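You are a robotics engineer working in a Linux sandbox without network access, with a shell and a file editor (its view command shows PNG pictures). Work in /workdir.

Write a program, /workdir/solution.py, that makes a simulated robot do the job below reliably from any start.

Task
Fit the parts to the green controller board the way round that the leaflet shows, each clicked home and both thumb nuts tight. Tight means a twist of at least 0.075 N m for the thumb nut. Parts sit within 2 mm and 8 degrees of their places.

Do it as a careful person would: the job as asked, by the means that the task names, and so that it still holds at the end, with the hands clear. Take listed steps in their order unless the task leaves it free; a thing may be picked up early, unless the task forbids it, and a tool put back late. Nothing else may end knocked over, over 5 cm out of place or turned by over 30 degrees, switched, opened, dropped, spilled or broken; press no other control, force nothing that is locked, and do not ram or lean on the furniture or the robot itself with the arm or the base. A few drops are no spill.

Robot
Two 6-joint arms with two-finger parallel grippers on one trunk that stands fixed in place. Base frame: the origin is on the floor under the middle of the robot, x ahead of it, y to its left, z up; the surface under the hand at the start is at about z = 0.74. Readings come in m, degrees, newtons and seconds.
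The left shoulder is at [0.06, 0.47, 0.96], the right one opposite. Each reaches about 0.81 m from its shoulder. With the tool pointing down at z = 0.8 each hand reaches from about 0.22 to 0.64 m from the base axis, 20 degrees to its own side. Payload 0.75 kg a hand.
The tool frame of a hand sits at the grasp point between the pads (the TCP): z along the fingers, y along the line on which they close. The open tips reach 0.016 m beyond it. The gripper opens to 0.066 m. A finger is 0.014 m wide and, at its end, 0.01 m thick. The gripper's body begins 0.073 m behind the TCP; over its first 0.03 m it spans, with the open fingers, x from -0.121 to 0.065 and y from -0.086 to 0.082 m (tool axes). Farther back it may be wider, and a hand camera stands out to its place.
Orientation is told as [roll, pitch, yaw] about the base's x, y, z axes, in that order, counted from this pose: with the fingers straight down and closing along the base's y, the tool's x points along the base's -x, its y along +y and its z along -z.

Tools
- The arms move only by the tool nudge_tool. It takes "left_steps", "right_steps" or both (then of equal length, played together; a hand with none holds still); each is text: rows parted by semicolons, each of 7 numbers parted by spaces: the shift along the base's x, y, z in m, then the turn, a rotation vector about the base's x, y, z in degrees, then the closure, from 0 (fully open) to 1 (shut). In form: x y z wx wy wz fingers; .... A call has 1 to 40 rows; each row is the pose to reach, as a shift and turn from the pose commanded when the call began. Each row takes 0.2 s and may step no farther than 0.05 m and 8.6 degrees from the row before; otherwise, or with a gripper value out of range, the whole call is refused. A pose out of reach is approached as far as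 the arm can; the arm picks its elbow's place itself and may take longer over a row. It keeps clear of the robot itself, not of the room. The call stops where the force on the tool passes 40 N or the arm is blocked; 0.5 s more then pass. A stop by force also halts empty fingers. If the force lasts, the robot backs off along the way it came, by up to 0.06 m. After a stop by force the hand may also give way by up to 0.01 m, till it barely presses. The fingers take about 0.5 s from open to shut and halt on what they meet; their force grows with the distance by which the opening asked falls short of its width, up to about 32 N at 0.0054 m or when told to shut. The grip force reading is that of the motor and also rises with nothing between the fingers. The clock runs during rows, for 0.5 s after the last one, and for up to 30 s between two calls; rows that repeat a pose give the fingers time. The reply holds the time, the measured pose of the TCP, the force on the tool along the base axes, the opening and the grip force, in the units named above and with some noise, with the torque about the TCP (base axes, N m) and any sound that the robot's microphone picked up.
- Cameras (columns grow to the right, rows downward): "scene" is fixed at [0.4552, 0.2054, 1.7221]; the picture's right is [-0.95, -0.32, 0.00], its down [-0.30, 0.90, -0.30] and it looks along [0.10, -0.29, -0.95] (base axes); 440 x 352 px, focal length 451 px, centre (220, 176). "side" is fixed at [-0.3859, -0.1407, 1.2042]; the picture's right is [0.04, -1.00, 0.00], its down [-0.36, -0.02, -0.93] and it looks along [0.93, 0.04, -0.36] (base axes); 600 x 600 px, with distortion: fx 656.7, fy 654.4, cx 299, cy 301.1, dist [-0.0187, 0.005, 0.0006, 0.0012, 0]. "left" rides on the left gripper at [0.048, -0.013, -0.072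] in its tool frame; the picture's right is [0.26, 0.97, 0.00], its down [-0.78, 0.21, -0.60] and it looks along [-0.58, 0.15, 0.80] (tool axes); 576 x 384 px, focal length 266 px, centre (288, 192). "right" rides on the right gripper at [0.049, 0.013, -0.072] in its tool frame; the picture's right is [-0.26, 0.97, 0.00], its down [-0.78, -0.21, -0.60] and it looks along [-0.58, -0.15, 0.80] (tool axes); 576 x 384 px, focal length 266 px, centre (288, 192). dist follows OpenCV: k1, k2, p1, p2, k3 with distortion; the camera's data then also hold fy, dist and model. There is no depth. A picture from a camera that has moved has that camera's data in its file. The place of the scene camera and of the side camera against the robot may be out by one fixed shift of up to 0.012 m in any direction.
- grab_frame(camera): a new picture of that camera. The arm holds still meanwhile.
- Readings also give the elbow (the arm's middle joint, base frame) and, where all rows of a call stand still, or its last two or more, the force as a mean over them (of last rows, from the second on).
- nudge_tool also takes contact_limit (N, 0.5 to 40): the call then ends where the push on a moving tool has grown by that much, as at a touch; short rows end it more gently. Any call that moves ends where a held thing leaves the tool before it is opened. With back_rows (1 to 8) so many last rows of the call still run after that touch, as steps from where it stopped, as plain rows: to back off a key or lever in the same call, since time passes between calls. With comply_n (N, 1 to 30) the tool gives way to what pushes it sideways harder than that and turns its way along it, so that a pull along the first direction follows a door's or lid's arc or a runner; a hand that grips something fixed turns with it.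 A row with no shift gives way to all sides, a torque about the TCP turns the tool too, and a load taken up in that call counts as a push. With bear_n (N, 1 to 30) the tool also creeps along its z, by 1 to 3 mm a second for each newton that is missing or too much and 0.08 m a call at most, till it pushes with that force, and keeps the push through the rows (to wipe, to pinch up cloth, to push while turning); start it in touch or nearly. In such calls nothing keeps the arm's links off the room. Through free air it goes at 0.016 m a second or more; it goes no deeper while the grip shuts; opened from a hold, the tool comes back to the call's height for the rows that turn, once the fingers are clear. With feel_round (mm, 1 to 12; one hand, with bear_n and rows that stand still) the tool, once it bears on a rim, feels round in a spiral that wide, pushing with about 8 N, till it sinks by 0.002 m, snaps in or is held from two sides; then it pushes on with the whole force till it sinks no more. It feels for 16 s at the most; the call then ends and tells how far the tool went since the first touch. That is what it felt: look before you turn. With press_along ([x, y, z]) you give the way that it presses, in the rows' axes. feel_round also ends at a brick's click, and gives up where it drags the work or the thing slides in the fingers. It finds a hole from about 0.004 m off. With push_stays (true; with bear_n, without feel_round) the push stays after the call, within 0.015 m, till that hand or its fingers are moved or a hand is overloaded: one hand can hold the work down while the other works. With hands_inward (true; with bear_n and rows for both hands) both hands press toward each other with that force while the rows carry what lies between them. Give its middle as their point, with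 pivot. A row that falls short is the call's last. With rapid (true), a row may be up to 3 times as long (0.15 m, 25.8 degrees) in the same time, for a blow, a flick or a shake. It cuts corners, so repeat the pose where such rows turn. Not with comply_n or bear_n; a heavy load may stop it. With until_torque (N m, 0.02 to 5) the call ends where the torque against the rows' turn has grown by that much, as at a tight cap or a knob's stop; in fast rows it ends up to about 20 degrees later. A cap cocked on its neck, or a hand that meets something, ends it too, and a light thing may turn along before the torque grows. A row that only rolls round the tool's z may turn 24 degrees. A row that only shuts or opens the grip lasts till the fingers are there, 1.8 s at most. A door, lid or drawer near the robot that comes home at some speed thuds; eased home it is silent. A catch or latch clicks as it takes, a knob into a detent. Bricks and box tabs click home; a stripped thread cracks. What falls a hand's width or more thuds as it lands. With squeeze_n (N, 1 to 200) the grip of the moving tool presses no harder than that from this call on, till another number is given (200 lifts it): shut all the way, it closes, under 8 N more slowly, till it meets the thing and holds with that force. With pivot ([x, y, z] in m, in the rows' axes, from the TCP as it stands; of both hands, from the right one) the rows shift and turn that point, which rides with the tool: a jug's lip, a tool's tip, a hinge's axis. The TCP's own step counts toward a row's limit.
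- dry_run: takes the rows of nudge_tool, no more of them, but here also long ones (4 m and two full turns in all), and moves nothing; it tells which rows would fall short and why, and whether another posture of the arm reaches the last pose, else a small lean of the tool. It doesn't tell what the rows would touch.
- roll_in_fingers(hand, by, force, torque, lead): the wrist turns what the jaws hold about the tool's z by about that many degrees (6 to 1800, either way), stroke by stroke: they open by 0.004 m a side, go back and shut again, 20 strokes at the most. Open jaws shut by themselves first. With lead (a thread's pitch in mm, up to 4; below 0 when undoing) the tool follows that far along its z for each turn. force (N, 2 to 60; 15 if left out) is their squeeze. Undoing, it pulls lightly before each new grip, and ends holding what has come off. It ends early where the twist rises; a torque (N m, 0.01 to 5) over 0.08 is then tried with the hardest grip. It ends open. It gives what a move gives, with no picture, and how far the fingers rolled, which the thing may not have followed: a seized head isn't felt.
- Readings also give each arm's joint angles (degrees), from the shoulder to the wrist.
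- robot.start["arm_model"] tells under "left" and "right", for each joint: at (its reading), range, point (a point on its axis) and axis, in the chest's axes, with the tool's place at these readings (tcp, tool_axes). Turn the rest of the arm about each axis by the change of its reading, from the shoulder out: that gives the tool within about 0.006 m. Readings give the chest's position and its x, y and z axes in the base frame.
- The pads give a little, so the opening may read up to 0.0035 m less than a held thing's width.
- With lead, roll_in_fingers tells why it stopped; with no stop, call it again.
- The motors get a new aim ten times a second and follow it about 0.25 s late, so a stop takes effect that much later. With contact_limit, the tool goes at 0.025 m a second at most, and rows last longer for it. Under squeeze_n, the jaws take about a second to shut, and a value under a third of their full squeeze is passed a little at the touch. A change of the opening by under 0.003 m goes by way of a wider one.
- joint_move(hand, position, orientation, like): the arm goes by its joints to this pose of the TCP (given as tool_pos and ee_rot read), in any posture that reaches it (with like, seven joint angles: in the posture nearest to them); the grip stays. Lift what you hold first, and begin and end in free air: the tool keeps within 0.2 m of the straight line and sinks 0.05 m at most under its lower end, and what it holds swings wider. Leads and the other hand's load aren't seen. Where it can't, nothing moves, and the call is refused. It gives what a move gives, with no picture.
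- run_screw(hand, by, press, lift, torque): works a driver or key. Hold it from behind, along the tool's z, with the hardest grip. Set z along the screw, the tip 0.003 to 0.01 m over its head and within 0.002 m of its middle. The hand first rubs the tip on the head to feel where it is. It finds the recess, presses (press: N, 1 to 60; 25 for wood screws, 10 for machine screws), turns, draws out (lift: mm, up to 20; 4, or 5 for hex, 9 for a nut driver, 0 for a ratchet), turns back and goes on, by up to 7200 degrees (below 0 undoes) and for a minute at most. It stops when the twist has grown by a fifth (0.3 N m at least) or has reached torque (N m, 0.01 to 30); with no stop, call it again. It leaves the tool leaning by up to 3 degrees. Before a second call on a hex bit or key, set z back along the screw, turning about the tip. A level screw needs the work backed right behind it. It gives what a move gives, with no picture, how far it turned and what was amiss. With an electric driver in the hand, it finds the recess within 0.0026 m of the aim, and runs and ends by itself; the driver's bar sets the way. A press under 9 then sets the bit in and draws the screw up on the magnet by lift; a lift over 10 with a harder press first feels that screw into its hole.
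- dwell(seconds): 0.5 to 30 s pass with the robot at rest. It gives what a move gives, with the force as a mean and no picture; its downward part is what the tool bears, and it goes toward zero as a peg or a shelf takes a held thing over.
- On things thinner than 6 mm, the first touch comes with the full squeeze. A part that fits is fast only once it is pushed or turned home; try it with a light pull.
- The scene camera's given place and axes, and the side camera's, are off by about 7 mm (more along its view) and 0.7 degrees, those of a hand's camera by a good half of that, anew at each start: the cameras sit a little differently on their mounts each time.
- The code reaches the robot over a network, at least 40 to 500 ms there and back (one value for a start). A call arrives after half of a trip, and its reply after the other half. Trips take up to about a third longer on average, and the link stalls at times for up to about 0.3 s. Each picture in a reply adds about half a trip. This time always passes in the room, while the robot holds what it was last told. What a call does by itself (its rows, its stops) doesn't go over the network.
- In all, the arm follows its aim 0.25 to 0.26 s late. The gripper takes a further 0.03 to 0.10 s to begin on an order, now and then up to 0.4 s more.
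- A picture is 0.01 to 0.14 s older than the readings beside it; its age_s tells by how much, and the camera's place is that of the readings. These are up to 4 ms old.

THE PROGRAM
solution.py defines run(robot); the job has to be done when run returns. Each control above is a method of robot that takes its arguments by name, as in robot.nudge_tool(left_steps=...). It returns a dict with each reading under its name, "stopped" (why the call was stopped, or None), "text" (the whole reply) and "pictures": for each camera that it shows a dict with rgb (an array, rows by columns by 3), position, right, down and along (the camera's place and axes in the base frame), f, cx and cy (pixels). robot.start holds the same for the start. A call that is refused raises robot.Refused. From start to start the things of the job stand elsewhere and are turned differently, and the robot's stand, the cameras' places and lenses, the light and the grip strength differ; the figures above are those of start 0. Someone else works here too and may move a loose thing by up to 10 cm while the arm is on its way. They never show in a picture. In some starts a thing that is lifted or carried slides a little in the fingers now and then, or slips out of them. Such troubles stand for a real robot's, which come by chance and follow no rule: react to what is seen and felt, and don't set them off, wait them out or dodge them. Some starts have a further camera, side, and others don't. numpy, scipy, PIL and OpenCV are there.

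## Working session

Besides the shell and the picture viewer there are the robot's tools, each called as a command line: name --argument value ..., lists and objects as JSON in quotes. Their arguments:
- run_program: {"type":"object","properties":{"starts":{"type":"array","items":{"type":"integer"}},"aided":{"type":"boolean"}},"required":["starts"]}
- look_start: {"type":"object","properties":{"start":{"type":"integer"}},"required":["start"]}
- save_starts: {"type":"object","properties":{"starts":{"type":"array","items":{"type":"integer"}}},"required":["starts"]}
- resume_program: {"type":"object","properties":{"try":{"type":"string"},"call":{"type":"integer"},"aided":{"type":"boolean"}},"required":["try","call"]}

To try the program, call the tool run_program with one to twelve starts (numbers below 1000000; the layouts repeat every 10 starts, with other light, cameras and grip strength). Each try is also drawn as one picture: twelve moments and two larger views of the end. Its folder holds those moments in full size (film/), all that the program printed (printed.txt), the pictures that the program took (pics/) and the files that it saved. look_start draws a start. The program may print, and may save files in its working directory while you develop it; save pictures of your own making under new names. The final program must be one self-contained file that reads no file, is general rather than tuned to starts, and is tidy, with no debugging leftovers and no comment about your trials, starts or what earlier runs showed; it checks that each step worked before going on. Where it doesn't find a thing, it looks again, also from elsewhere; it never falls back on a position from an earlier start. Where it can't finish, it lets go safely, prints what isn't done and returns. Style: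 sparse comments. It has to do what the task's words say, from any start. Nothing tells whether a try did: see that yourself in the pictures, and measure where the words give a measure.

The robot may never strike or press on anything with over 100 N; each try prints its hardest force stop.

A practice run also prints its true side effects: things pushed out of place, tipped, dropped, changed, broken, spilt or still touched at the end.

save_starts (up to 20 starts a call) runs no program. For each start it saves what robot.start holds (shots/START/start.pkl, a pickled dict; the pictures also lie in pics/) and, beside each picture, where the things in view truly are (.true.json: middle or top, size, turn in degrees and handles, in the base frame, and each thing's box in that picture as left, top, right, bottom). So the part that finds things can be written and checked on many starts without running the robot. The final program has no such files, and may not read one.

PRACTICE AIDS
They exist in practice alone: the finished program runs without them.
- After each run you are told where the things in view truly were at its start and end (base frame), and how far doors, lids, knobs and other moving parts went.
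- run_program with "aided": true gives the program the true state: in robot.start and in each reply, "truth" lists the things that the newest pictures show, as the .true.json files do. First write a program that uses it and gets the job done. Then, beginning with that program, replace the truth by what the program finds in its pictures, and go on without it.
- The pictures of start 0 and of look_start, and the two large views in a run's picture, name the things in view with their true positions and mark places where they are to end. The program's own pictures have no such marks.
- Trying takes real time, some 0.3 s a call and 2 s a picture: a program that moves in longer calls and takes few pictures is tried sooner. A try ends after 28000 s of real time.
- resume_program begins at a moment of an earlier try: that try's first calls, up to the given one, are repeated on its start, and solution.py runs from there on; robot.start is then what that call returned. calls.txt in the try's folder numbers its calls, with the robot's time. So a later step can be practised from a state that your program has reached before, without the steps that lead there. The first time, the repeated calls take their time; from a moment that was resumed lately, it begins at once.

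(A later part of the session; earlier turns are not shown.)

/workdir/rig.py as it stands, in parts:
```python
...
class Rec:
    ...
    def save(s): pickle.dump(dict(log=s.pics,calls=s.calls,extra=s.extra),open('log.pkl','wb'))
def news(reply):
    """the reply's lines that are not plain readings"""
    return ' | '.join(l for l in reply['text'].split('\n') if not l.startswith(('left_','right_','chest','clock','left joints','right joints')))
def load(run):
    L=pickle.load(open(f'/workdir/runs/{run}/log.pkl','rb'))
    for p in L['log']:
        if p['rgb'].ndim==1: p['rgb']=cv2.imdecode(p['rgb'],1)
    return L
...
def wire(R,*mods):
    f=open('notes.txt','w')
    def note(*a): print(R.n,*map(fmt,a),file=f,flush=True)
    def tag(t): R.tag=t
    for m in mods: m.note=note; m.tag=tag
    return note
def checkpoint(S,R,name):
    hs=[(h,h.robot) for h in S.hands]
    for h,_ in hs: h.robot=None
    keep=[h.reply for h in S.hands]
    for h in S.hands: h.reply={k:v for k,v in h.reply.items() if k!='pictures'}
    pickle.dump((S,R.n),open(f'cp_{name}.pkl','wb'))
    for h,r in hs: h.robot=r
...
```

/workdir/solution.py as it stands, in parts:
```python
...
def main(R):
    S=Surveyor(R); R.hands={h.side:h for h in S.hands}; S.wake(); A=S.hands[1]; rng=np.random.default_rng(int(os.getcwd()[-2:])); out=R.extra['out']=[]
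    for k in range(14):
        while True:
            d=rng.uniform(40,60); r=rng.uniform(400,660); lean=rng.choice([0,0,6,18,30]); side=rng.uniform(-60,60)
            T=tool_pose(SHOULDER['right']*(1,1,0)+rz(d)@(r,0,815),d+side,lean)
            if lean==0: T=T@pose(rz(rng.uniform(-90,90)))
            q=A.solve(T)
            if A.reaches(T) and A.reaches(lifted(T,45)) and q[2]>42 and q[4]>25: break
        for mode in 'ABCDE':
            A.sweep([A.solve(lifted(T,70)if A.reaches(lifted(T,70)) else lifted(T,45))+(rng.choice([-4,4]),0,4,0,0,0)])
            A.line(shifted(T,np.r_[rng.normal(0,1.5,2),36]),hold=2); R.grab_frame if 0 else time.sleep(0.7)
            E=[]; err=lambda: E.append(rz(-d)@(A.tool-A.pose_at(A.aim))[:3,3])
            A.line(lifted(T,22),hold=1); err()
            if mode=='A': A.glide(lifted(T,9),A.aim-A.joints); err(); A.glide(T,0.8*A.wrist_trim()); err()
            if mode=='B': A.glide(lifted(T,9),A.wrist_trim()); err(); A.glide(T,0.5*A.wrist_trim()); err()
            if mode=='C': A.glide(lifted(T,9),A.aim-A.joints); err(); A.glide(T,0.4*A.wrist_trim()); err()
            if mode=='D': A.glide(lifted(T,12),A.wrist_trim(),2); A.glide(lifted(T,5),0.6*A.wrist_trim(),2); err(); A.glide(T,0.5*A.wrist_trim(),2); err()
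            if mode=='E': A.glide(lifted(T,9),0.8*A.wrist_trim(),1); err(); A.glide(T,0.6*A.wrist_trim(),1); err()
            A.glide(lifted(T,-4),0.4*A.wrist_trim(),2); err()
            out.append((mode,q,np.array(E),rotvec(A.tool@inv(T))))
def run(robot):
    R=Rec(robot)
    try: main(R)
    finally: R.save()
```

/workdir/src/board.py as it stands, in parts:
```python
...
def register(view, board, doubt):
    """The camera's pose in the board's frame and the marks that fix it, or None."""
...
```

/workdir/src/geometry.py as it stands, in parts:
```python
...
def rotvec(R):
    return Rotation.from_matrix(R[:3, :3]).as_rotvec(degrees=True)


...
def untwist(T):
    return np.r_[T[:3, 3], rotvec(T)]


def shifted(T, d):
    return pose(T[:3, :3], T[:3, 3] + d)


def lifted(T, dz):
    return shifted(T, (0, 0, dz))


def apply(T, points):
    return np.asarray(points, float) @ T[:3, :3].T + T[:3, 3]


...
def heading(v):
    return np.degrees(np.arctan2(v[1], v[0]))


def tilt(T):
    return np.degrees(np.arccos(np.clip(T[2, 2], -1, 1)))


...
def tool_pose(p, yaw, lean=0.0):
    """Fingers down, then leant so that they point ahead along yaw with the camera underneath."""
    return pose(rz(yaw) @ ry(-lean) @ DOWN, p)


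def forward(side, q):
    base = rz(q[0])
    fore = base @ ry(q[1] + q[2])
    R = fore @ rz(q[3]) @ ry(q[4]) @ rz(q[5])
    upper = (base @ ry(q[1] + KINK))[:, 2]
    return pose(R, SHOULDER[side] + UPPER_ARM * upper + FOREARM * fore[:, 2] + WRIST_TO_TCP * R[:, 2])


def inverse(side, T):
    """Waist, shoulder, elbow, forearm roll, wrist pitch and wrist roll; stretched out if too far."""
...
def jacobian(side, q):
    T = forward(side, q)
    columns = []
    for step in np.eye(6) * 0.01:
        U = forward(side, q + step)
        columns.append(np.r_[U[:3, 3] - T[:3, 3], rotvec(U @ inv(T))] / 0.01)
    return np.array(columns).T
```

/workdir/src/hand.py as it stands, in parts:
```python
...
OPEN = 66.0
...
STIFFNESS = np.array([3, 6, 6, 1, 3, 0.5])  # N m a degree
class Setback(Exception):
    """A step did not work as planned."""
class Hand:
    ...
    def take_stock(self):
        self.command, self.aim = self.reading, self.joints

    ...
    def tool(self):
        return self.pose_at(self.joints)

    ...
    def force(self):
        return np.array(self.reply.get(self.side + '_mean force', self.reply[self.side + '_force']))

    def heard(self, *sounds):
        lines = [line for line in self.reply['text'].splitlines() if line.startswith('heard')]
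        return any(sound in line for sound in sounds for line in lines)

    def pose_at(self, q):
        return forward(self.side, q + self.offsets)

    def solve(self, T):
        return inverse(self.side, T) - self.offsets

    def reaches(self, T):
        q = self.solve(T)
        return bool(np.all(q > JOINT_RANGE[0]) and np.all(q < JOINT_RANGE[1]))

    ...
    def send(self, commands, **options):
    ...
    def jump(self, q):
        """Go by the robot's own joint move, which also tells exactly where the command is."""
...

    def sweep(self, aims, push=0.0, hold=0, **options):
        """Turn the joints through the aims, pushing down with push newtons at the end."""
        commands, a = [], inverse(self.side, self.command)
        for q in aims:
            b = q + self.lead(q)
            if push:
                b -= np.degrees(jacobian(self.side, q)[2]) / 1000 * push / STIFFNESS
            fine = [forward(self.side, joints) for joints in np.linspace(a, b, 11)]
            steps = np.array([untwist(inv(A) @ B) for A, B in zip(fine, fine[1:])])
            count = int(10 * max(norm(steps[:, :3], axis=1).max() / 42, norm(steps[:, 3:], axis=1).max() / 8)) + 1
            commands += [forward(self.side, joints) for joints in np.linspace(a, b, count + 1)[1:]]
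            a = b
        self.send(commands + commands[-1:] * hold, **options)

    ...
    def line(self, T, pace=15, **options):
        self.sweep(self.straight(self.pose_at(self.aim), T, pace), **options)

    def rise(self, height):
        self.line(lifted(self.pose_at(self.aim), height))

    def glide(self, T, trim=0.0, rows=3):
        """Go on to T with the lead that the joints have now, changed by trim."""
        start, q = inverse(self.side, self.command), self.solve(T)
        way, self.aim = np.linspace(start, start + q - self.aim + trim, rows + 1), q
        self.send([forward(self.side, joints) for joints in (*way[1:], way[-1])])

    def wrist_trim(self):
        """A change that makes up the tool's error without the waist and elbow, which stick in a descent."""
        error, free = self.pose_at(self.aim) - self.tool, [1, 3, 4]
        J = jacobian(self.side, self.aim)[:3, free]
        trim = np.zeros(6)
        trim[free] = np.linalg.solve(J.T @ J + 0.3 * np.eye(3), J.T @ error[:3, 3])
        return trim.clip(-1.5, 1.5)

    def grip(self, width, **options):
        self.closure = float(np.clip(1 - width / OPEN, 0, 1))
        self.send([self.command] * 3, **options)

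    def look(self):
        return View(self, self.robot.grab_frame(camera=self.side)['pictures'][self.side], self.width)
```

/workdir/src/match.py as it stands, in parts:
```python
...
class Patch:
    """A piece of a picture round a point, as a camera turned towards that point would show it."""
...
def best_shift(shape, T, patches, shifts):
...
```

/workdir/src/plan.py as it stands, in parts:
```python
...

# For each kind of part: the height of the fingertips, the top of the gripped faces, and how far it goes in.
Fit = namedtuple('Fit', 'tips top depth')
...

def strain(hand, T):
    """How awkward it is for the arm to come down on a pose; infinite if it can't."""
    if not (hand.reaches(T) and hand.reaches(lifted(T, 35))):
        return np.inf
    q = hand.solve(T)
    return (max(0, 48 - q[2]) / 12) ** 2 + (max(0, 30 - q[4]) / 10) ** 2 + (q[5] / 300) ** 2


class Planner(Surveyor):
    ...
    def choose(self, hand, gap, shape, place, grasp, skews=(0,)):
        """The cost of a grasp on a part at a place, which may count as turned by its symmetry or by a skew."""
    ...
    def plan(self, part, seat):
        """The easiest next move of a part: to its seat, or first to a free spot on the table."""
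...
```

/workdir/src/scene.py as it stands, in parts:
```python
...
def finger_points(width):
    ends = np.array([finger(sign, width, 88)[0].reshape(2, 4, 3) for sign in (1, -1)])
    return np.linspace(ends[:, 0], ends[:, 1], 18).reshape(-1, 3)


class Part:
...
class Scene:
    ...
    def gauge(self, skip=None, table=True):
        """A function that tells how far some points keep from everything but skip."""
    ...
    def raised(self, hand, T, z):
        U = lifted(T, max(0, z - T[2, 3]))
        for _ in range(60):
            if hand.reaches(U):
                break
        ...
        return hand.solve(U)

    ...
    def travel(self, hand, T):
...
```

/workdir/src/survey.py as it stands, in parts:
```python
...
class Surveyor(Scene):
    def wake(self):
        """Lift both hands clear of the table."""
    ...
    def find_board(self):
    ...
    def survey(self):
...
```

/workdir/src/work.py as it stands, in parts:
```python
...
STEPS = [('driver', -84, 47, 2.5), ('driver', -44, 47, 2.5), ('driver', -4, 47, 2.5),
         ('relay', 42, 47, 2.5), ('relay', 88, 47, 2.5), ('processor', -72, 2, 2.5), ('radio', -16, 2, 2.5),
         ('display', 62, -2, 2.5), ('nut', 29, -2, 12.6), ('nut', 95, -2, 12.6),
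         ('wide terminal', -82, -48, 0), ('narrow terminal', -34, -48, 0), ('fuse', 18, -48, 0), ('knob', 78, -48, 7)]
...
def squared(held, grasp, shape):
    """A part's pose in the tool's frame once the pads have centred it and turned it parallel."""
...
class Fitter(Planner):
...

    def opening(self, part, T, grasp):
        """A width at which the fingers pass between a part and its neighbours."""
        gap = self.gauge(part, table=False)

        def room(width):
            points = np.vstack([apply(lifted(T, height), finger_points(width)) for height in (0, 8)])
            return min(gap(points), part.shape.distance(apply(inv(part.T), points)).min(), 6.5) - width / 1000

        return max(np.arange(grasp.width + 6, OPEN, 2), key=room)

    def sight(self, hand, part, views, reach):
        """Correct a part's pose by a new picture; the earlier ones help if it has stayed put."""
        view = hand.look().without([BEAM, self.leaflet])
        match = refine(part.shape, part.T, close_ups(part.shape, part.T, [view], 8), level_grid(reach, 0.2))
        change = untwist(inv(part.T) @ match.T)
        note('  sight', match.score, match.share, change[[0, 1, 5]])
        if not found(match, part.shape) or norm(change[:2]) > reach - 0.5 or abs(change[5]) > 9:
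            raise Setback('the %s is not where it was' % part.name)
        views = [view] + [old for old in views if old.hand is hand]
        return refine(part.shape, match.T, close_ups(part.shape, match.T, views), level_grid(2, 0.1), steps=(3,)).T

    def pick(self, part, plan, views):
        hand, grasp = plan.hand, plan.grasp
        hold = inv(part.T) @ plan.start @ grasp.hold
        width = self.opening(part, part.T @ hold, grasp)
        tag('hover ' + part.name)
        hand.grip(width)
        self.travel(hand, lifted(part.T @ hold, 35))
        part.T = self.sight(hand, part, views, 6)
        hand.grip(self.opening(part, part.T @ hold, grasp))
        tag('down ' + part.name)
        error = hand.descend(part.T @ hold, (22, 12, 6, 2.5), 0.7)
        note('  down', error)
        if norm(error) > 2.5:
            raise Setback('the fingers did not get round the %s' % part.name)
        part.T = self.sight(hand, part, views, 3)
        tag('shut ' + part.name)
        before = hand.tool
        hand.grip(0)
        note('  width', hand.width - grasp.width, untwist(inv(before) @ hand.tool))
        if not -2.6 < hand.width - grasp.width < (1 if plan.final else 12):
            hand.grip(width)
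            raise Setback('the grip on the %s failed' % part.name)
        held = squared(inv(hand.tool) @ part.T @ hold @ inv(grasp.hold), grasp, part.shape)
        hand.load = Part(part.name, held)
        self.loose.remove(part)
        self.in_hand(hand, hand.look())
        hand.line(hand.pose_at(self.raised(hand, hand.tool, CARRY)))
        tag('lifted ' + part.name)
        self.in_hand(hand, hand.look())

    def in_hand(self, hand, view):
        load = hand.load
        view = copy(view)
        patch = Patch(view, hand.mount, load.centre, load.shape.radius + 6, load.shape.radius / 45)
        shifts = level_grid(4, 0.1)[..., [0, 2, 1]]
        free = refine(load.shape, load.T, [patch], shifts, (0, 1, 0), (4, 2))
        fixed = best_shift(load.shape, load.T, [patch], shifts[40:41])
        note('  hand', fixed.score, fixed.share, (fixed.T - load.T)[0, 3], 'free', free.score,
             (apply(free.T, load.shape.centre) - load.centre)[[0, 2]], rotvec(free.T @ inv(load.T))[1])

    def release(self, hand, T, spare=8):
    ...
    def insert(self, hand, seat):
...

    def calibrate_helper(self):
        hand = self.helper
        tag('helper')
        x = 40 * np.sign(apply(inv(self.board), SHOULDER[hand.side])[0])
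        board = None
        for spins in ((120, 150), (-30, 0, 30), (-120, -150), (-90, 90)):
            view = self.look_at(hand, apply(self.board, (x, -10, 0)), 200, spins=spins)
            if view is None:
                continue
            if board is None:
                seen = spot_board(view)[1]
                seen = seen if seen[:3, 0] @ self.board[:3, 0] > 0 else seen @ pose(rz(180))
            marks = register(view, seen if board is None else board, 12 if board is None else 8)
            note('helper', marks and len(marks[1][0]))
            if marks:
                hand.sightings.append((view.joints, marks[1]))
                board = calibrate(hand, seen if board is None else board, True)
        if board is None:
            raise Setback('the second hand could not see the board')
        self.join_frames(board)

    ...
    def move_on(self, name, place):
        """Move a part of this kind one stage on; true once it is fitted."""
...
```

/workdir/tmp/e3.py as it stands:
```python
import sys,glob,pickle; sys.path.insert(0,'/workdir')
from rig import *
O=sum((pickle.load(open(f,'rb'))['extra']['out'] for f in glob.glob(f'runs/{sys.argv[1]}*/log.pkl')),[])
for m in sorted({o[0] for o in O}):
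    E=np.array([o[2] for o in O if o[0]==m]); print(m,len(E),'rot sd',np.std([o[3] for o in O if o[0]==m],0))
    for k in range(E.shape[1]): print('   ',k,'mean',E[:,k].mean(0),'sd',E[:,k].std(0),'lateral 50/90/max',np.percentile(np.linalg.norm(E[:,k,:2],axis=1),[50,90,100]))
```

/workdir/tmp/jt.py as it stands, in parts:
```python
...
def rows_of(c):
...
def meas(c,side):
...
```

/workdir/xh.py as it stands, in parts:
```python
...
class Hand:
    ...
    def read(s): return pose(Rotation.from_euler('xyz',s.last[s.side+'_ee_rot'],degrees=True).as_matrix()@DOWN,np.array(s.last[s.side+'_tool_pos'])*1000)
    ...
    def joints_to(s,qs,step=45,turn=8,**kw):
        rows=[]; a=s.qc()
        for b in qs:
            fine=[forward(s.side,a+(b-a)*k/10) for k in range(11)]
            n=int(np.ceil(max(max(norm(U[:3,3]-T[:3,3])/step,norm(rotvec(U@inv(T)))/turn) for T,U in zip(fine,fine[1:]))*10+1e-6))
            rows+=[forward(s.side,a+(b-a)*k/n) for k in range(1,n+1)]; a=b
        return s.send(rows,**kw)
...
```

```bash
cd /workdir && cat > tmp/e4.py <<'E'
import sys,glob; sys.path.insert(0,'/workdir'); sys.path.insert(0,'/workdir/tmp')
from jt import *
D=[]
for f in sorted(glob.glob('runs/017*/log.pkl')):
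    L=pickle.load(open(f,'rb')); prev=None
    for c in L['calls']:
        if c['name']=='nudge_tool' and 'right_steps' in c['args']:
            side,T=rows_of(c); qc=inverse(side,T[-1]); qm=inverse(side,meas(c,side))
            if prev is not None: D.append((qc-prev[0],qm-prev[1],qm-qc,qc,len(T),prev[1]-prev[0],T[-1],prev[2]))
            prev=(qc,qm,T[-1])
small=[d for d in D if np.abs(d[0]).max()<2.6]
print(len(small))
for lo,hi in ((40,55),(55,75),(75,130)):
    S=[d for d in small if lo<d[3][2]<hi]; 
    X=np.array([np.r_[d[0][[1,2,4]],d[5][[1,2,4]],1] for d in S]); Y=np.array([d[2][[1,2,4]] for d in S])
    co=np.linalg.lstsq(X,Y,rcond=None)[0]; print(lo,hi,len(S),'lag sd',Y.std(0),'res',(Y-X@co).std(0)); print(co.T)
    print('corr',np.corrcoef((Y-X@co).T)[[0,0,1],[1,2,2]])
for d in [d for d in small if d[3][2]<60][:36]: print('q2 %.0f n%d dcmd'%(d[3][2],d[4]),d[0][[1,2,4]],'dmeas',d[1][[1,2,4]],'lag',d[2][[1,2,4]])
E
python tmp/e4.py
```

```text
854
40 55 21 lag sd [0.22 0.38 0.39] res [0.18 0.35 0.31]
[[-0.19 -0.2  -0.17  0.74  0.23 -0.07  0.03]
 [ 0.27  0.12  0.23 -0.69  0.05  0.27  0.56]
 [-0.46 -0.44 -0.48  0.61  0.13 -0.1  -0.12]]
corr [-0.84  0.86 -0.86]
55 75 269 lag sd [0.19 0.37 0.29] res [0.16 0.27 0.25]
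[[-0.14 -0.11 -0.1   0.58  0.01 -0.1   0.22]
 [ 0.21 -0.13  0.13 -0.12  0.49 -0.02  0.08]
 [-0.31 -0.27 -0.34  0.1   0.08  0.34  0.13]]
corr [-0.73  0.65 -0.75]
75 130 564 lag sd [0.17 0.28 0.28] res [0.12 0.19 0.23]
[[-0.12 -0.08 -0.1   0.59 -0.   -0.02  0.12]
 [ 0.06 -0.22  0.05 -0.06  0.55 -0.09  0.07]
 [-0.27 -0.28 -0.3   0.03  0.03  0.52  0.14]]
corr [-0.59  0.47 -0.71]
q2 59 n3 dcmd [ 1.76 -1.32 -0.99] dmeas [ 1.71 -1.34 -0.76] lag [0.56 0.62 0.25]
q2 60 n4 dcmd [ 0.79  0.47 -1.49] dmeas [ 0.89 -0.04 -0.98] lag [0.67 0.11 0.76]
q2 59 n3 dcmd [ 1.43  0.07 -1.37] dmeas [ 1.37 -0.23 -1.23] lag [0.28 0.69 0.34]
q2 60 n4 dcmd [ 1.08  0.43 -1.55] dmeas [ 1.18 -0.07 -1.62] lag [0.38 0.19 0.28]
q2 46 n3 dcmd [ 1.05  1.42 -1.73] dmeas [ 1.33  0.33 -1.15] lag [ 0.72 -0.51  0.54]
q2 47 n4 dcmd [ 0.38  1.27 -2.06] dmeas [ 0.08  1.69 -2.19] lag [ 0.43 -0.08  0.41]
q2 48 n4 dcmd [ 0.73  0.48 -1.37] dmeas [ 0.79  0.97 -1.65] lag [0.48 0.41 0.13]
q2 48 n3 dcmd [ 0.21  0.18 -0.6 ] dmeas [ 0.29 -0.13  0.04] lag [0.57 0.1  0.77]
q2 45 n3 dcmd [ 1.62 -1.18 -1.19] dmeas [ 1.21 -0.16 -1.45] lag [0.35 0.88 0.17]
q2 46 n4 dcmd [ 0.65  0.86 -1.92] dmeas [ 0.71  0.25 -1.86] lag [0.4  0.27 0.23]
q2 46 n4 dcmd [ 0.77  0.48 -0.87] dmeas [ 0.46  1.01 -1.56] lag [ 0.09  0.8  -0.46]
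q2 47 n3 dcmd [ 0.38  0.18 -0.32] dmeas [ 0.54 -0.03 -0.01] lag [ 0.25  0.59 -0.15]
q2 46 n3 dcmd [ 0.94  1.63 -1.83] dmeas [ 0.53  2.16 -2.68] lag [ 0.14  0.5  -0.09]
q2 46 n4 dcmd [ 0.97  0.26 -1.43] dmeas [ 1.01  0.2  -1.1 ] lag [0.18 0.44 0.24]
q2 47 n4 dcmd [ 0.65  0.48 -1.24] dmeas [ 0.66  0.37 -1.33] lag [0.19 0.34 0.14]
q2 47 n3 dcmd [ 0.32  0.18 -0.47] dmeas [ 0.52  0.08 -0.29] lag [0.39 0.23 0.32]
q2 46 n3 dcmd [ 0.45  2.59 -2.29] dmeas [ 0.16  2.87 -3.24] lag [ 0.13  0.99 -0.46]
q2 46 n3 dcmd [ 0.27  0.68 -1.75] dmeas [ 0.64 -0.01 -0.82] lag [0.5  0.29 0.46]
q2 47 n3 dcmd [ 0.46  0.4  -1.04] dmeas [ 0.75  0.02 -0.57] lag [ 0.78 -0.09  0.93]
q2 47 n3 dcmd [ 0.31  0.25 -0.71] dmeas [ 0.06  0.57 -1.54] lag [0.54 0.23 0.1 ]
q2 47 n3 dcmd [ 0.32  0.18 -0.33] dmeas [ 0.06  0.48 -0.55] lag [ 0.29  0.53 -0.11]
q2 45 n3 dcmd [ 1.83 -1.6  -0.99] dmeas [ 1.89 -1.15 -0.94] lag [ 0.78 -0.04  0.76]
q2 46 n2 dcmd [ 0.69  0.86 -1.62] dmeas [ 0.47  0.54 -1.82] lag [ 0.56 -0.35  0.57]
q2 46 n2 dcmd [ 0.85  0.48 -0.81] dmeas [ 0.31  1.53 -1.63] lag [ 0.02  0.7  -0.25]
q2 47 n3 dcmd [ 0.38  0.18 -0.49] dmeas [ 0.51 -0.08 -0.43] lag [ 0.15  0.44 -0.19]
q2 55 n3 dcmd [ 1.55 -0.22 -1.34] dmeas [ 1.57  0.08 -1.42] lag [0.22 1.25 0.05]
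q2 55 n4 dcmd [ 1.11 -0.1  -1.39] dmeas [ 1.49 -1.12 -0.42] lag [0.61 0.23 1.02]
q2 55 n4 dcmd [ 0.81  0.26 -0.82] dmeas [ 0.77 -0.11 -1.13] lag [ 0.56 -0.14  0.71]
q2 56 n3 dcmd [ 0.44  0.09 -0.13] dmeas [ 0.43  0.34 -0.43] lag [0.55 0.11 0.41]
q2 55 n3 dcmd [ 2.   -1.08 -0.95] dmeas [ 2.36 -0.88 -0.74] lag [ 0.14  1.38 -0.09]
q2 56 n4 dcmd [ 0.88  0.5  -2.13] dmeas [ 1.37 -0.67 -1.  ] lag [0.63 0.21 1.04]
q2 56 n4 dcmd [ 0.78  0.26 -0.89] dmeas [ 0.44  0.09 -1.23] lag [0.29 0.05 0.7 ]
q2 56 n3 dcmd [ 0.53  0.09 -0.19] dmeas [ 0.49  0.41 -1.  ] lag [ 0.25  0.36 -0.11]
q2 56 n3 dcmd [ 1.09  1.43 -1.72] dmeas [ 1.24  0.47 -1.63] lag [0.4  0.02 0.37]
q2 56 n4 dcmd [ 0.93  0.38 -1.71] dmeas [ 0.78  0.93 -2.04] lag [0.24 0.57 0.05]
q2 57 n4 dcmd [ 0.77  0.26 -1.14] dmeas [ 0.73  0.07 -0.77] lag [0.19 0.38 0.42]
```

```bash
cd /workdir && python - <<'E'
s=open('solution.py').read()
a=s.index("        for mode in 'ABCDE'"); b=s.index("def run(")
s=s[:a]+'''        for mode in 'FGHIJ':
            A.sweep([A.solve(lifted(T,70)if A.reaches(lifted(T,70)) else lifted(T,45))+(rng.choice([-4,4]),0,4,0,0,0)])
            A.line(shifted(T,np.r_[rng.normal(0,1.5,2),36]),hold=2); time.sleep(0.7)
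            E=[]; err=lambda: E.append(rz(-d)@(A.tool-lifted(T,round(A.pose_at(A.aim)[2,3]-T[2,3]-off[2])))[:3,3]); off=np.zeros(3)
            def prime(U):
                A.sweep([A.solve(lifted(U,36))+(0,0,-2,0,2,0),A.solve(lifted(U,30))+(0,0,-0.5,0,0.5,0),A.solve(lifted(U,22))],hold=1)
            prime(T); err()
            if mode=='F': A.glide(lifted(T,12),A.wrist_trim(),2); A.glide(lifted(T,5),0.6*A.wrist_trim(),2); err(); A.glide(T,0.5*A.wrist_trim(),2); err(); A.glide(lifted(T,-4),0.4*A.wrist_trim(),2)
            if mode=='G': A.glide(lifted(T,9),A.wrist_trim()); err(); A.glide(T); err(); A.glide(lifted(T,-4),0,2)
            if mode=='H':
                for h,g in ((16,.6),(11,.4),(7,.35),(3,.3),(0,.3),(-4,.3)):
                    A.glide(lifted(T,h),g*A.wrist_trim(),1)
                    if h in(7,0): err()
            if mode=='I':
                A.glide(lifted(T,9)); e=(lifted(T,9)-A.tool)[:3,3]; A.glide(T); off=(e+(T-A.tool)[:3,3])/2; U=shifted(T,off)
                A.line(lifted(U,36)); prime(U); A.glide(lifted(U,9)); err(); A.glide(U); err(); A.glide(lifted(U,-4),0,2)
            if mode=='J':
                for h,g in ((12,.8),(5,.4),(0,.3),(-4,.3)):
                    A.glide(lifted(T,h),g*(A.aim-A.joints),2)
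                    if h in(5,0): err()
            err()
            out.append((mode,q,np.array(E),rotvec(A.tool@inv(T))))
'''+s[b:]
s=s.replace('range(14)','range(11)')
open('solution.py','w').write(s)
E
```

```text
(no output)
```

run_program --starts '[20,10,30]'

```text
start 20: the program ran to its end; ended at 682 s after 433 calls; force stops 0; side effects: none; picture: runs/018_start20/film.png
truly, at the start (base frame, m): driver module middle [0.571, -0.091, 0.751], turned 170.0 degrees; driver module middle [0.4, -0.215, 0.751], turned 17.0 degrees; driver module middle [0.532, 0.009, 0.751], turned 62.0 degrees; plug-in relay middle [0.337, -0.103, 0.755], turned 34.0 degrees; plug-in relay middle [0.285, -0.196, 0.755], turned -133.0 degrees; processor module middle [0.626, 0.021, 0.747], turned 58.0 degrees; radio module middle [0.453, -0.097, 0.751], turned -53.0 degrees; wide terminal block middle [0.386, -0.139, 0.751], turned -17.0 degrees; narrow terminal block middle [0.412, -0.175, 0.751], turned -173.0 degrees; cartridge fuse middle [0.582, -0.01, 0.751], turned -142.0 degrees; display module middle [0.348, -0.352, 0.748], turned 67.0 degrees; thumb nut middle [0.561, 0.048, 0.746], turned 69.0 degrees; thumb nut middle [0.396, -0.019, 0.746], turned 129.0 degrees; push-on knob middle [0.405, -0.068, 0.748], turned -83.0 degrees; controller leaflet middle [0.743, -0.322, 0.873], turned -151.0 degrees
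truly, at the end (base frame, m): driver module middle [0.571, -0.091, 0.751], turned 170.0 degrees; driver module middle [0.4, -0.215, 0.751], turned 17.0 degrees; driver module middle [0.532, 0.009, 0.751], turned 62.0 degrees; plug-in relay middle [0.337, -0.103, 0.755], turned 34.0 degrees; plug-in relay middle [0.285, -0.196, 0.755], turned -133.0 degrees; processor module middle [0.626, 0.021, 0.747], turned 58.0 degrees; radio module middle [0.453, -0.097, 0.751], turned -53.0 degrees; wide terminal block middle [0.386, -0.139, 0.751], turned -17.0 degrees; narrow terminal block middle [0.412, -0.175, 0.751], turned -173.0 degrees; cartridge fuse middle [0.582, -0.01, 0.751], turned -142.0 degrees; display module middle [0.348, -0.352, 0.748], turned 67.0 degrees; thumb nut middle [0.561, 0.048, 0.746], turned 69.0 degrees; thumb nut middle [0.396, -0.019, 0.746], turned 129.0 degrees; push-on knob middle [0.405, -0.068, 0.748], turned -83.0 degrees; controller leaflet middle [0.743, -0.322, 0.873], turned -151.0 degrees

start 10: the program ran to its end; ended at 732 s after 433 calls; force stops 0; side effects: none; picture: runs/018_start10/film.png
truly, at the start (base frame, m): driver module middle [0.571, -0.091, 0.751], turned 170.0 degrees; driver module middle [0.4, -0.215, 0.751], turned 17.0 degrees; driver module middle [0.532, 0.009, 0.751], turned 62.0 degrees; plug-in relay middle [0.337, -0.103, 0.755], turned 34.0 degrees; plug-in relay middle [0.285, -0.196, 0.755], turned -133.0 degrees; processor module middle [0.626, 0.021, 0.747], turned 58.0 degrees; radio module middle [0.453, -0.097, 0.751], turned -53.0 degrees; wide terminal block middle [0.386, -0.139, 0.751], turned -17.0 degrees; narrow terminal block middle [0.412, -0.175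, 0.751], turned -173.0 degrees; cartridge fuse middle [0.582, -0.01, 0.751], turned -142.0 degrees; display module middle [0.348, -0.352, 0.748], turned 67.0 degrees; thumb nut middle [0.561, 0.048, 0.746], turned 69.0 degrees; thumb nut middle [0.396, -0.019, 0.746], turned 129.0 degrees; push-on knob middle [0.405, -0.068, 0.748], turned -83.0 degrees; controller leaflet middle [0.743, -0.322, 0.873], turned -151.0 degrees
truly, at the end (base frame, m): driver module middle [0.571, -0.091, 0.751], turned 170.0 degrees; driver module middle [0.4, -0.215, 0.751], turned 17.0 degrees; driver module middle [0.532, 0.009, 0.751], turned 62.0 degrees; plug-in relay middle [0.337, -0.103, 0.755], turned 34.0 degrees; plug-in relay middle [0.285, -0.196, 0.755], turned -133.0 degrees; processor module middle [0.626, 0.021, 0.747], turned 58.0 degrees; radio module middle [0.453, -0.097, 0.751], turned -53.0 degrees; wide terminal block middle [0.386, -0.139, 0.751], turned -17.0 degrees; narrow terminal block middle [0.412, -0.175, 0.751], turned -173.0 degrees; cartridge fuse middle [0.582, -0.01, 0.751], turned -142.0 degrees; display module middle [0.348, -0.352, 0.748], turned 67.0 degrees; thumb nut middle [0.561, 0.048, 0.746], turned 69.0 degrees; thumb nut middle [0.396, -0.019, 0.746], turned 129.0 degrees; push-on knob middle [0.405, -0.068, 0.748], turned -83.0 degrees; controller leaflet middle [0.743, -0.322, 0.873], turned -151.0 degrees

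start 30: the program ran to its end; ended at 614 s after 433 calls; force stops 0; side effects: none; picture: runs/018_start30/film.png
truly, at the start (base frame, m): driver module middle [0.571, -0.091, 0.751], turned 170.0 degrees; driver module middle [0.4, -0.215, 0.751], turned 17.0 degrees; driver module middle [0.532, 0.009, 0.751], turned 62.0 degrees; plug-in relay middle [0.337, -0.103, 0.755], turned 34.0 degrees; plug-in relay middle [0.285, -0.196, 0.755], turned -133.0 degrees; processor module middle [0.626, 0.021, 0.747], turned 58.0 degrees; radio module middle [0.453, -0.097, 0.751], turned -53.0 degrees; wide terminal block middle [0.386, -0.139, 0.751], turned -17.0 degrees; narrow terminal block middle [0.412, -0.175, 0.751], turned -173.0 degrees; cartridge fuse middle [0.582, -0.01, 0.751], turned -142.0 degrees; display module middle [0.348, -0.352, 0.748], turned 67.0 degrees; thumb nut middle [0.561, 0.048, 0.746], turned 69.0 degrees; thumb nut middle [0.396, -0.019, 0.746], turned 129.0 degrees; push-on knob middle [0.405, -0.068, 0.748], turned -83.0 degrees; controller leaflet middle [0.743, -0.322, 0.873], turned -151.0 degrees
truly, at the end (base frame, m): driver module middle [0.571, -0.091, 0.751], turned 170.0 degrees; driver module middle [0.4, -0.215, 0.751], turned 17.0 degrees; driver module middle [0.532, 0.009, 0.751], turned 62.0 degrees; plug-in relay middle [0.337, -0.103, 0.755], turned 34.0 degrees; plug-in relay middle [0.285, -0.196, 0.755], turned -133.0 degrees; processor module middle [0.626, 0.021, 0.747], turned 58.0 degrees; radio module middle [0.453, -0.097, 0.751], turned -53.0 degrees; wide terminal block middle [0.386, -0.139, 0.751], turned -17.0 degrees; narrow terminal block middle [0.412, -0.175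, 0.751], turned -173.0 degrees; cartridge fuse middle [0.582, -0.01, 0.751], turned -142.0 degrees; display module middle [0.348, -0.352, 0.748], turned 67.0 degrees; thumb nut middle [0.561, 0.048, 0.746], turned 69.0 degrees; thumb nut middle [0.396, -0.019, 0.746], turned 129.0 degrees; push-on knob middle [0.405, -0.068, 0.748], turned -83.0 degrees; controller leaflet middle [0.743, -0.322, 0.873], turned -151.0 degrees
```

```bash
cd /workdir && python tmp/e3.py 018
```

```text
F 33 rot sd [0.38 0.32 0.51]
    0 mean [-1.85  0.17 -0.93] sd [1.12 1.06 1.63] lateral 50/90/max [2.18 3.51 4.6 ]
    1 mean [ 0.12 -0.25  0.2 ] sd [0.65 0.56 1.04] lateral 50/90/max [0.66 1.44 1.61]
    2 mean [ 0.1  -0.24 -0.  ] sd [0.63 0.52 1.  ] lateral 50/90/max [0.66 1.18 2.04]
    3 mean [-0.17 -0.08 -0.27] sd [0.55 0.55 0.71] lateral 50/90/max [0.64 1.15 1.75]
G 33 rot sd [0.3  0.27 0.33]
    0 mean [-1.58  0.11 -0.76] sd [1.06 1.1  1.32] lateral 50/90/max [1.73 3.22 3.65]
    1 mean [-0.36 -0.02 -0.48] sd [0.73 0.64 0.85] lateral 50/90/max [0.91 1.47 2.11]
    2 mean [-0.07  0.02 -0.23] sd [0.8  0.58 0.91] lateral 50/90/max [0.88 1.45 2.01]
    3 mean [-0.36  0.06 -0.45] sd [0.83 0.63 1.  ] lateral 50/90/max [0.92 1.63 2.67]
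H 33 rot sd [0.41 0.35 0.46]
    0 mean [-1.56  0.07 -0.72] sd [1.12 1.07 1.21] lateral 50/90/max [1.91 3.45 3.94]
    1 mean [-0.42 -0.02 -0.29] sd [0.61 0.65 0.82] lateral 50/90/max [0.81 1.37 2.09]
    2 mean [-0.43  0.14 -0.46] sd [0.74 0.58 1.13] lateral 50/90/max [0.83 1.6  1.94]
    3 mean [-0.03  0.06 -0.05] sd [0.72 0.66 0.76] lateral 50/90/max [0.8  1.62 2.04]
I 33 rot sd [0.17 0.17 0.22]
    0 mean [-1.67  0.17 -0.98] sd [1.17 0.91 1.72] lateral 50/90/max [1.78 3.44 4.08]
    1 mean [ 0.15 -0.2   0.13] sd [0.77 0.86 0.97] lateral 50/90/max [1.06 1.79 2.36]
    2 mean [-0.08 -0.22 -0.12] sd [0.75 0.85 0.97] lateral 50/90/max [1.11 1.5  2.54]
    3 mean [-0.1  -0.18 -0.03] sd [0.75 0.87 0.95] lateral 50/90/max [0.96 1.67 2.53]
J 33 rot sd [0.18 0.2  0.18]
    0 mean [-1.92 -0.09 -0.58] sd [1.02 0.9  1.31] lateral 50/90/max [1.85 3.38 4.99]
    1 mean [-0.93 -0.34 -1.21] sd [1.   0.78 1.23] lateral 50/90/max [1.33 2.26 3.41]
    2 mean [-0.41 -0.15 -0.68] sd [0.83 0.84 1.15] lateral 50/90/max [1.05 1.75 3.08]
    3 mean [ 0.02  0.02 -0.28] sd [0.98 0.83 1.08] lateral 50/90/max [0.99 1.86 2.75]
```

```bash
cd /workdir
python - <<'E'
s=open('src/hand.py').read()
a=s.index('    def glide('); b=s.index('    def grip(')
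s=s[:a]+'''    def glide(self, T, gain=0.0, push=0.0):
        """Go on to T with the lead that the joints have now, and push down with push newtons more.

        The waist and elbow stick in a descent, so the other joints make up the tool's error, by gain.
        """
        J, free, trim = jacobian(self.side, self.aim)[:3], [1, 3, 4], np.zeros(6)
        error = (self.pose_at(self.aim) - self.tool)[:3, 3]
        trim[free] = np.linalg.solve(J[:, free].T @ J[:, free] + 0.3 * np.eye(3), J[:, free].T @ error)
        trim = gain * trim.clip(-1.5, 1.5) - np.degrees(J[2]) / 1000 * push / STIFFNESS
        start, q = inverse(self.side, self.command), self.solve(T)
        change, self.aim = q - self.aim + trim, q
        self.send([forward(self.side, start + share * change) for share in (0.5, 1, 1)])

    def descend(self, T, tolerance=1.1, tries=3):
        """Come down on T in steady strokes, each joint's friction taken up first; returns what is missing."""
        for _ in range(tries):
            self.sweep([self.solve(lifted(T, height)) + (0, 0, -bend, 0, bend, 0)
                        for height, bend in ((37, 2), (31, 0.5), (23, 0))], hold=1)
            for height, gain in ((14, 1), (6, 0.6), (0, 0.5)):
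                self.glide(lifted(T, height), gain)
            error = (T - self.tool)[:3, 3]
            if norm(error * (1, 1, 0.5)) < tolerance:
                break
        return error

'''+s[b:]
s=s.replace("for _ in range(tries):\n            self.sweep(","for again in range(tries):\n            if again:\n                self.line(lifted(T, 30))\n            self.sweep(")
s=s.replace('''    def sweep(self, aims, push=0.0, hold=0, **options):
        """Turn the joints through the aims, pushing down with push newtons at the end."""''','''    def sweep(self, aims, hold=0, **options):
        """Turn the joints through the aims."""''')
s=s.replace('''            if push:
                b -= np.degrees(jacobian(self.side, q)[2]) / 1000 * push / STIFFNESS
''','')
open('src/hand.py','w').write(s)

s=open('src/plan.py').read()
a=s.index('# For each kind'); b=s.index('def strain')
s=s[:a]+'''# For each kind of part: the heights between which it is gripped, how far it goes in,
# and the height and opening at which the fingertips can press it home.
Fit = namedtuple('Fit', 'tips top depth face straddle')
FITS = {'driver': Fit(13.2, 22, 6, 22, 0), 'relay': Fit(15, 26, 7, 31, 0), 'processor': Fit(6.3, 10.1, 6, 11.1, 0),
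        'radio': Fit(6.3, 10.1, 6, 10.1, 11), 'display': Fit(6.3, 10.1, 6, 10.1, 27), 'nut': Fit(7.5, 13, 6.5, 13, 0),
        'wide terminal': Fit(11, 21, 8, 23, 0), 'narrow terminal': Fit(11, 21, 8, 23, 0),
        'fuse': Fit(12.5, 22, 10, 22, 0), 'knob': Fit(5, 15, 12, 17, 0)}
PAD = np.array([(x, 0, 15.6 - up) for up in np.arange(0, 16, 0.5) for x in np.arange(-7, 12, 0.2)
                if -1.5 - 0.36 * up <= x <= 8.2 + 0.2 * up])
LEANS = range(-48, 55, 6)
Grasp = namedtuple('Grasp', 'hold width cost')
Plan = namedtuple('Plan', 'cost hand grasp start goal final')
Choice = namedtuple('Choice', 'cost grasp place')
cost_of = attrgetter('cost')


@lru_cache(None)
def gripped(name):
    """The corners of the solids that lie between the pads."""
    return np.vstack([corners for corners, *_ in SHAPES[name].solids
                      if corners[:, 2].max() > FITS[name].tips and corners[:, 2].min() < FITS[name].top])


def pads_at(yaw, lean, point, span):
    """The tool's pose with its tips at the point's height and the lowest span of its pads centred on it."""
    pad = apply(tool_pose((0, 0, 0), 0, lean), PAD)
    low = pad[:, 2].min()
    return tool_pose(point - rz(yaw) @ (pad[pad[:, 2] < low + span, 0].mean(), 0, low), yaw, lean)


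@lru_cache(None)
def grasps(name):
    """Poses of the tool in the part's frame, with the pads flat on two opposite faces."""
    fit, corners, found = FITS[name], gripped(name), []
    middle = np.r_[(corners.max(0) + corners.min(0))[:2] / 2, fit.tips]
    for yaw, lean in product(range(0, SHAPES[name].period or 1, 90), LEANS):
        hold, width = pads_at(yaw, lean, middle, fit.top - fit.tips), np.ptp((corners @ rz(yaw))[:, 1])
        if name == 'nut' and lean == 0:
            hold[0, 3] = 1.5  # near the axis about which the wrist rolls
        if width < 50:
            found.append(Grasp(hold, width, (lean / 25) ** 2 + (fit.top < 11 and yaw % 180 > 0)))
    return found


def presses(name):
    fit = FITS[name]
    return [Grasp(pads_at(yaw, lean, np.array([name == 'driver', 0, fit.face]), 0.4), fit.straddle, (lean / 20) ** 2)
            for yaw, lean in product(range(0, SHAPES[name].period or 1, 180 if fit.straddle else 90), LEANS)]


'''+s[b:]
open('src/plan.py','w').write(s)

s=open('src/work.py').read()
a=s.index('    def opening('); b=s.index('    def sight(')
s=s[:a]+'''    def opening(self, part, T):
        """A width at which the fingers pass between a part and its neighbours."""
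        gap = self.gauge(part, table=False)
        least = 2 * np.abs(apply(inv(T) @ part.T, gripped(part.name))[:, 1]).max()

        def room(width):
            points = np.vstack([apply(lifted(T, height), finger_points(width)) for height in (0, 8)])
            return min(gap(points), (width - least) / 2, 6.5) - width / 1000

        return max(np.arange(min(least + 5, OPEN - 1), OPEN, 2), key=room)

'''+s[b:]
a=s.index('    def pick('); b=s.index('    def calibrate_helper(')
s=s[:a]+'''    def pick(self, part, plan, views):
        hand, grasp = plan.hand, plan.grasp
        hold = inv(part.T) @ plan.start @ grasp.hold
        width = self.opening(part, part.T @ hold)
        tag('hover ' + part.name)
        hand.grip(width)
        self.travel(hand, lifted(part.T @ hold, 35))
        part.T = self.sight(hand, part, views, 6)
        tag('down ' + part.name)
        error = hand.descend(part.T @ hold, 1.4)
        note('  down', error)
        if norm(error) > 3:
            raise Setback('the fingers did not get round the %s' % part.name)
        part.T = self.sight(hand, part, views, 3)
        tag('shut ' + part.name)
        before = hand.tool
        hand.grip(0)
        note('  width', hand.width - grasp.width, untwist(inv(before) @ hand.tool))
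        if not -2.8 < hand.width - grasp.width < (1 if plan.final else 12):
            hand.grip(width)
            raise Setback('the grip on the %s failed' % part.name)
        hand.load = Part(part.name, squared(inv(hand.tool) @ part.T @ hold @ inv(grasp.hold), grasp, part.shape))
        self.loose.remove(part)
        self.check_load(hand, hand.look(), hand.tool[2, :3] @ ry(90), np.arange(-4.5, 4.5, 0.1))
        hand.line(hand.pose_at(self.raised(hand, hand.tool, CARRY)))

    def check_load(self, hand, view, way, slides):
        """See how far the held part has slid between the pads along a way in the tool's frame."""
        load = hand.load
        patch = Patch(view, hand.mount, load.centre, load.shape.radius + 6, load.shape.radius / 45)
        match = best_shift(load.shape, load.T, [patch], slides[None, :, None] * way * (1, 0, 1))
        note('  hand', match.score, match.share, (match.T - load.T)[:3, 3])
        return match

    def release(self, hand, T, spare=8):
        part, hand.load = Part(hand.load.name, T), None
        hand.sweep([hand.joints])
        hand.grip(hand.width + spare)
        hand.rise(30)
        return part

    def set_down(self, plan):
        hand = plan.hand
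        tag('stage')
        self.bring(hand, plan.goal)
        note('  set down', hand.descend(lifted(plan.goal @ inv(hand.load.T), 1), 3))
        hand.glide(lifted(plan.goal @ inv(hand.load.T), -1.5))
        self.loose.append(self.release(hand, plan.goal, 14))

    def bring(self, hand, place):
        """Carry the held part to well above a place; returns a view from there."""
        tag('carry')
        self.travel(hand, hand.pose_at(self.raised(hand, place @ inv(hand.load.T), CARRY)))
        tag('over ' + hand.load.name)
        view = hand.look()
        match = self.check_load(hand, view, -hand.tool[2, :3], np.arange(-1.5, 8, 0.1))
        if norm(match.T - hand.load.T) > 1.2:
            hand.load.T = match.T
        return view

    def seat_seen(self, view, seat):
        """A seat's pose as the board's print shows it from here."""
        marks = register(view, self.board, 2)
        local = seat if marks is None else view.camera @ inv(marks[0]) @ inv(self.board) @ seat
        note('  board', marks and len(marks[1][0]), untwist(inv(seat) @ local))
        return local if norm((local - seat)[:3, 3]) < 3 else seat

    def push(self, hand, T, force):
        """Push down towards T, harder step by step, until something snaps or the force is reached."""
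        for more in (0, 5, 5, 5, 5, 5, 5):
            hand.glide(T, push=more)
            note('   ', more, (hand.tool - T)[:3, 3] @ self.board[:3, :3], hand.force[2], hand.heard('snap', 'click'))
            if hand.heard('snap', 'click'):
                return True
            if hand.force[2] > force:
                break
        return False

    def insert(self, hand, seat):
        name, depth = hand.load.name, FITS[hand.load.name].depth
        for attempt in range(5):
            seat = self.seat_seen(self.bring(hand, seat), seat)
            T = seat @ inv(hand.load.T)
            note('  over', hand.descend(lifted(T, depth + 1.5)))
            tag('push ' + name)
            hand.glide(lifted(T, depth - 3), 0.4)
            note('    in', (hand.tool - T)[:3, 3] @ self.board[:3, :3], hand.force[2])
            snapped = hand.heard('snap', 'click') or self.push(hand, T, 17)
            if snapped or (hand.tool - T)[2, 3] < 2.8:
                break
            hand.line(lifted(T, 30))
        else:
            raise Setback('the %s did not go in' % name)
        hand.look()
        part = self.release(hand, seat)
        tag('left ' + name)
        hand.look()
        if not snapped:
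            self.press(hand, part)
        self.fitted.append(part)

    def press(self, hand, part):
        tag('press ' + part.name)
        gap = self.gauge()
        choice = min((self.choose(hand, gap, part.shape, part.T, grasp) for grasp in presses(part.name)),
                     key=lambda choice: choice.cost + choice.grasp.cost)
        T = choice.place @ choice.grasp.hold
        self.travel(hand, lifted(T, 35))
        hand.grip(choice.grasp.width)
        note('  press', 180 - tilt(T), hand.descend(lifted(T, 5), 1.3))
        hand.glide(lifted(T, 1), 0.4)
        snapped = hand.heard('snap', 'click') or self.push(hand, T, 26)
        hand.look()
        hand.line(lifted(T, 30))
        hand.look()
        return snapped

    def screw(self, hand, seat):
        raise NotImplementedError

'''+s[b:]
s=s.replace("self.check_load(hand, hand.look(), hand.tool[2, :3] @ ry(90), np.arange(-4.5, 4.5, 0.1))","hand.load.T = self.check_load(hand, hand.look(), hand.tool[2, :3] @ ry(90), np.arange(-4.5, 4.5, 0.1)).T")
open('src/work.py','w').write(s)
E
cat > solution.py <<'E'
import sys; sys.path.insert(0,'/workdir')
from rig import *
import work
from work import *
def nut_truth(R,S): return [(apply(inv(S.board),np.array(t['centre'])*1000).round(1),t['tilt'],t['yaw']) for t in R.truth or [] if t['name']=='thumb nut' and t['centre'][2]>0.76]
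class X(Fitter):
    def screw(self,hand,seat):
        R=hand.robot; note=work.note; depth=6.5
        seat=self.seat_seen(self.bring(hand,seat),seat); T=seat@inv(hand.load.T); note('held',hand.load.T[:3,3])
        note('  over',hand.descend(lifted(T,depth+1.5))); R.tag='nut'
        def show(label):
            note(label,(hand.tool-T)[:3,3]@self.board[:3,:3],hand.force[2],hand.width,news(hand.reply)[:400]); hand.look(); note('     ',nut_truth(R,self))
        show('entry')
        for h,g in ((depth-1.5,.4),(depth-4,0)): hand.glide(lifted(T,h),g); show('down')
        for k,by in enumerate((180,360,720,1800,1800,1800)):
            hand.reply=R.roll_in_fingers(hand=hand.side,by=by,lead=0.7,torque=0.12); hand.take_stock(); show('roll %d'%by)
            if 'twist' in news(hand.reply) or 'tight' in news(hand.reply): break
        hand.closure=1-hand.width/OPEN; hand.load=None; hand.jump(hand.joints); hand.rise(30); show('end'); self.fitted.append(Part('nut',seat))
def main(R):
    note=wire(R,work)
    S=X(R); R.hands={h.side:h for h in S.hands}
    R.tag='find'; S.wake(); S.find_board(); A=S.main
    note(A.side,A.offsets,A.mount_shift,S.board[:3,3],heading(S.board[:3,0])); R.extra['board']=S.board; R.extra['main']=A.side
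    R.tag='survey'; S.survey(); note(' '.join('%s:%d'%(p.name[:3],p.score) for p in S.loose))
    for k,(name,*place) in enumerate(STEPS):
        if k not in (0,6,7,8,9): continue
        checkpoint(S,R,k); note('STEP',k,name)
        for attempt in range(6):
            try:
                if S.move_on(name,place): break
            except Setback as e:
                note('SETBACK',e)
                if S.active.load: return
                S.active.rise(30)
def run(robot):
    R=Rec(robot)
    try: main(R)
    finally: R.save()
E
python -c "
import sys; sys.path.insert(0,'src')
from work import *
np.set_printoptions(precision=2,suppress=True)
for n in FITS: g=[g for g in grasps(n) if tilt(g.hold)>179][0]; p=[g for g in presses(n) if tilt(g.hold)>179][0]; print(n,g.hold[:3,3],g.width,inv(g.hold)[:3,3],p.hold[:3,3])
T=tool_pose((0,0,0),30,20); print(T[:3,:3]@(T[2,:3]@ry(90)))
"
```

```text
driver [ 5.45  0.   28.8 ] 9.3 [ 5.45  0.   28.8 ] [ 4.3  0.  37.6]
relay [ 2.87  0.   30.6 ] 13.1 [ 2.87  0.   30.6 ] [ 3.3  0.  46.6]
processor [ 3.17  0.   21.9 ] 19.0 [ 3.17  0.   21.9 ] [ 3.3  0.  26.7]
radio [ 3.17  0.   21.9 ] 17.0 [ 3.17  0.   21.9 ] [ 3.3  0.  25.7]
display [ 3.17  0.   21.9 ] 34.0 [ 3.17  0.   21.9 ] [ 3.3  0.  25.7]
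nut [ 1.5  0.  23.1] 16.8 [ 1.5  0.  23.1] [ 3.3  0.  28.6]
wide terminal [ 2.91 -2.03 26.6 ] 15.05 [ 2.91  2.03 26.6 ] [ 3.3  0.  38.6]
narrow terminal [ 2.91 -2.03 26.6 ] 15.05 [ 2.91  2.03 26.6 ] [ 3.3  0.  38.6]
fuse [ 2.93  0.   28.1 ] 12.0 [ 2.93  0.   28.1 ] [ 3.3  0.  37.6]
knob [ 2.91  0.   20.6 ] 22.0 [ 2.91  0.   20.6 ] [ 3.3  0.  32.6]
[-0.87 -0.5   0.  ]
```

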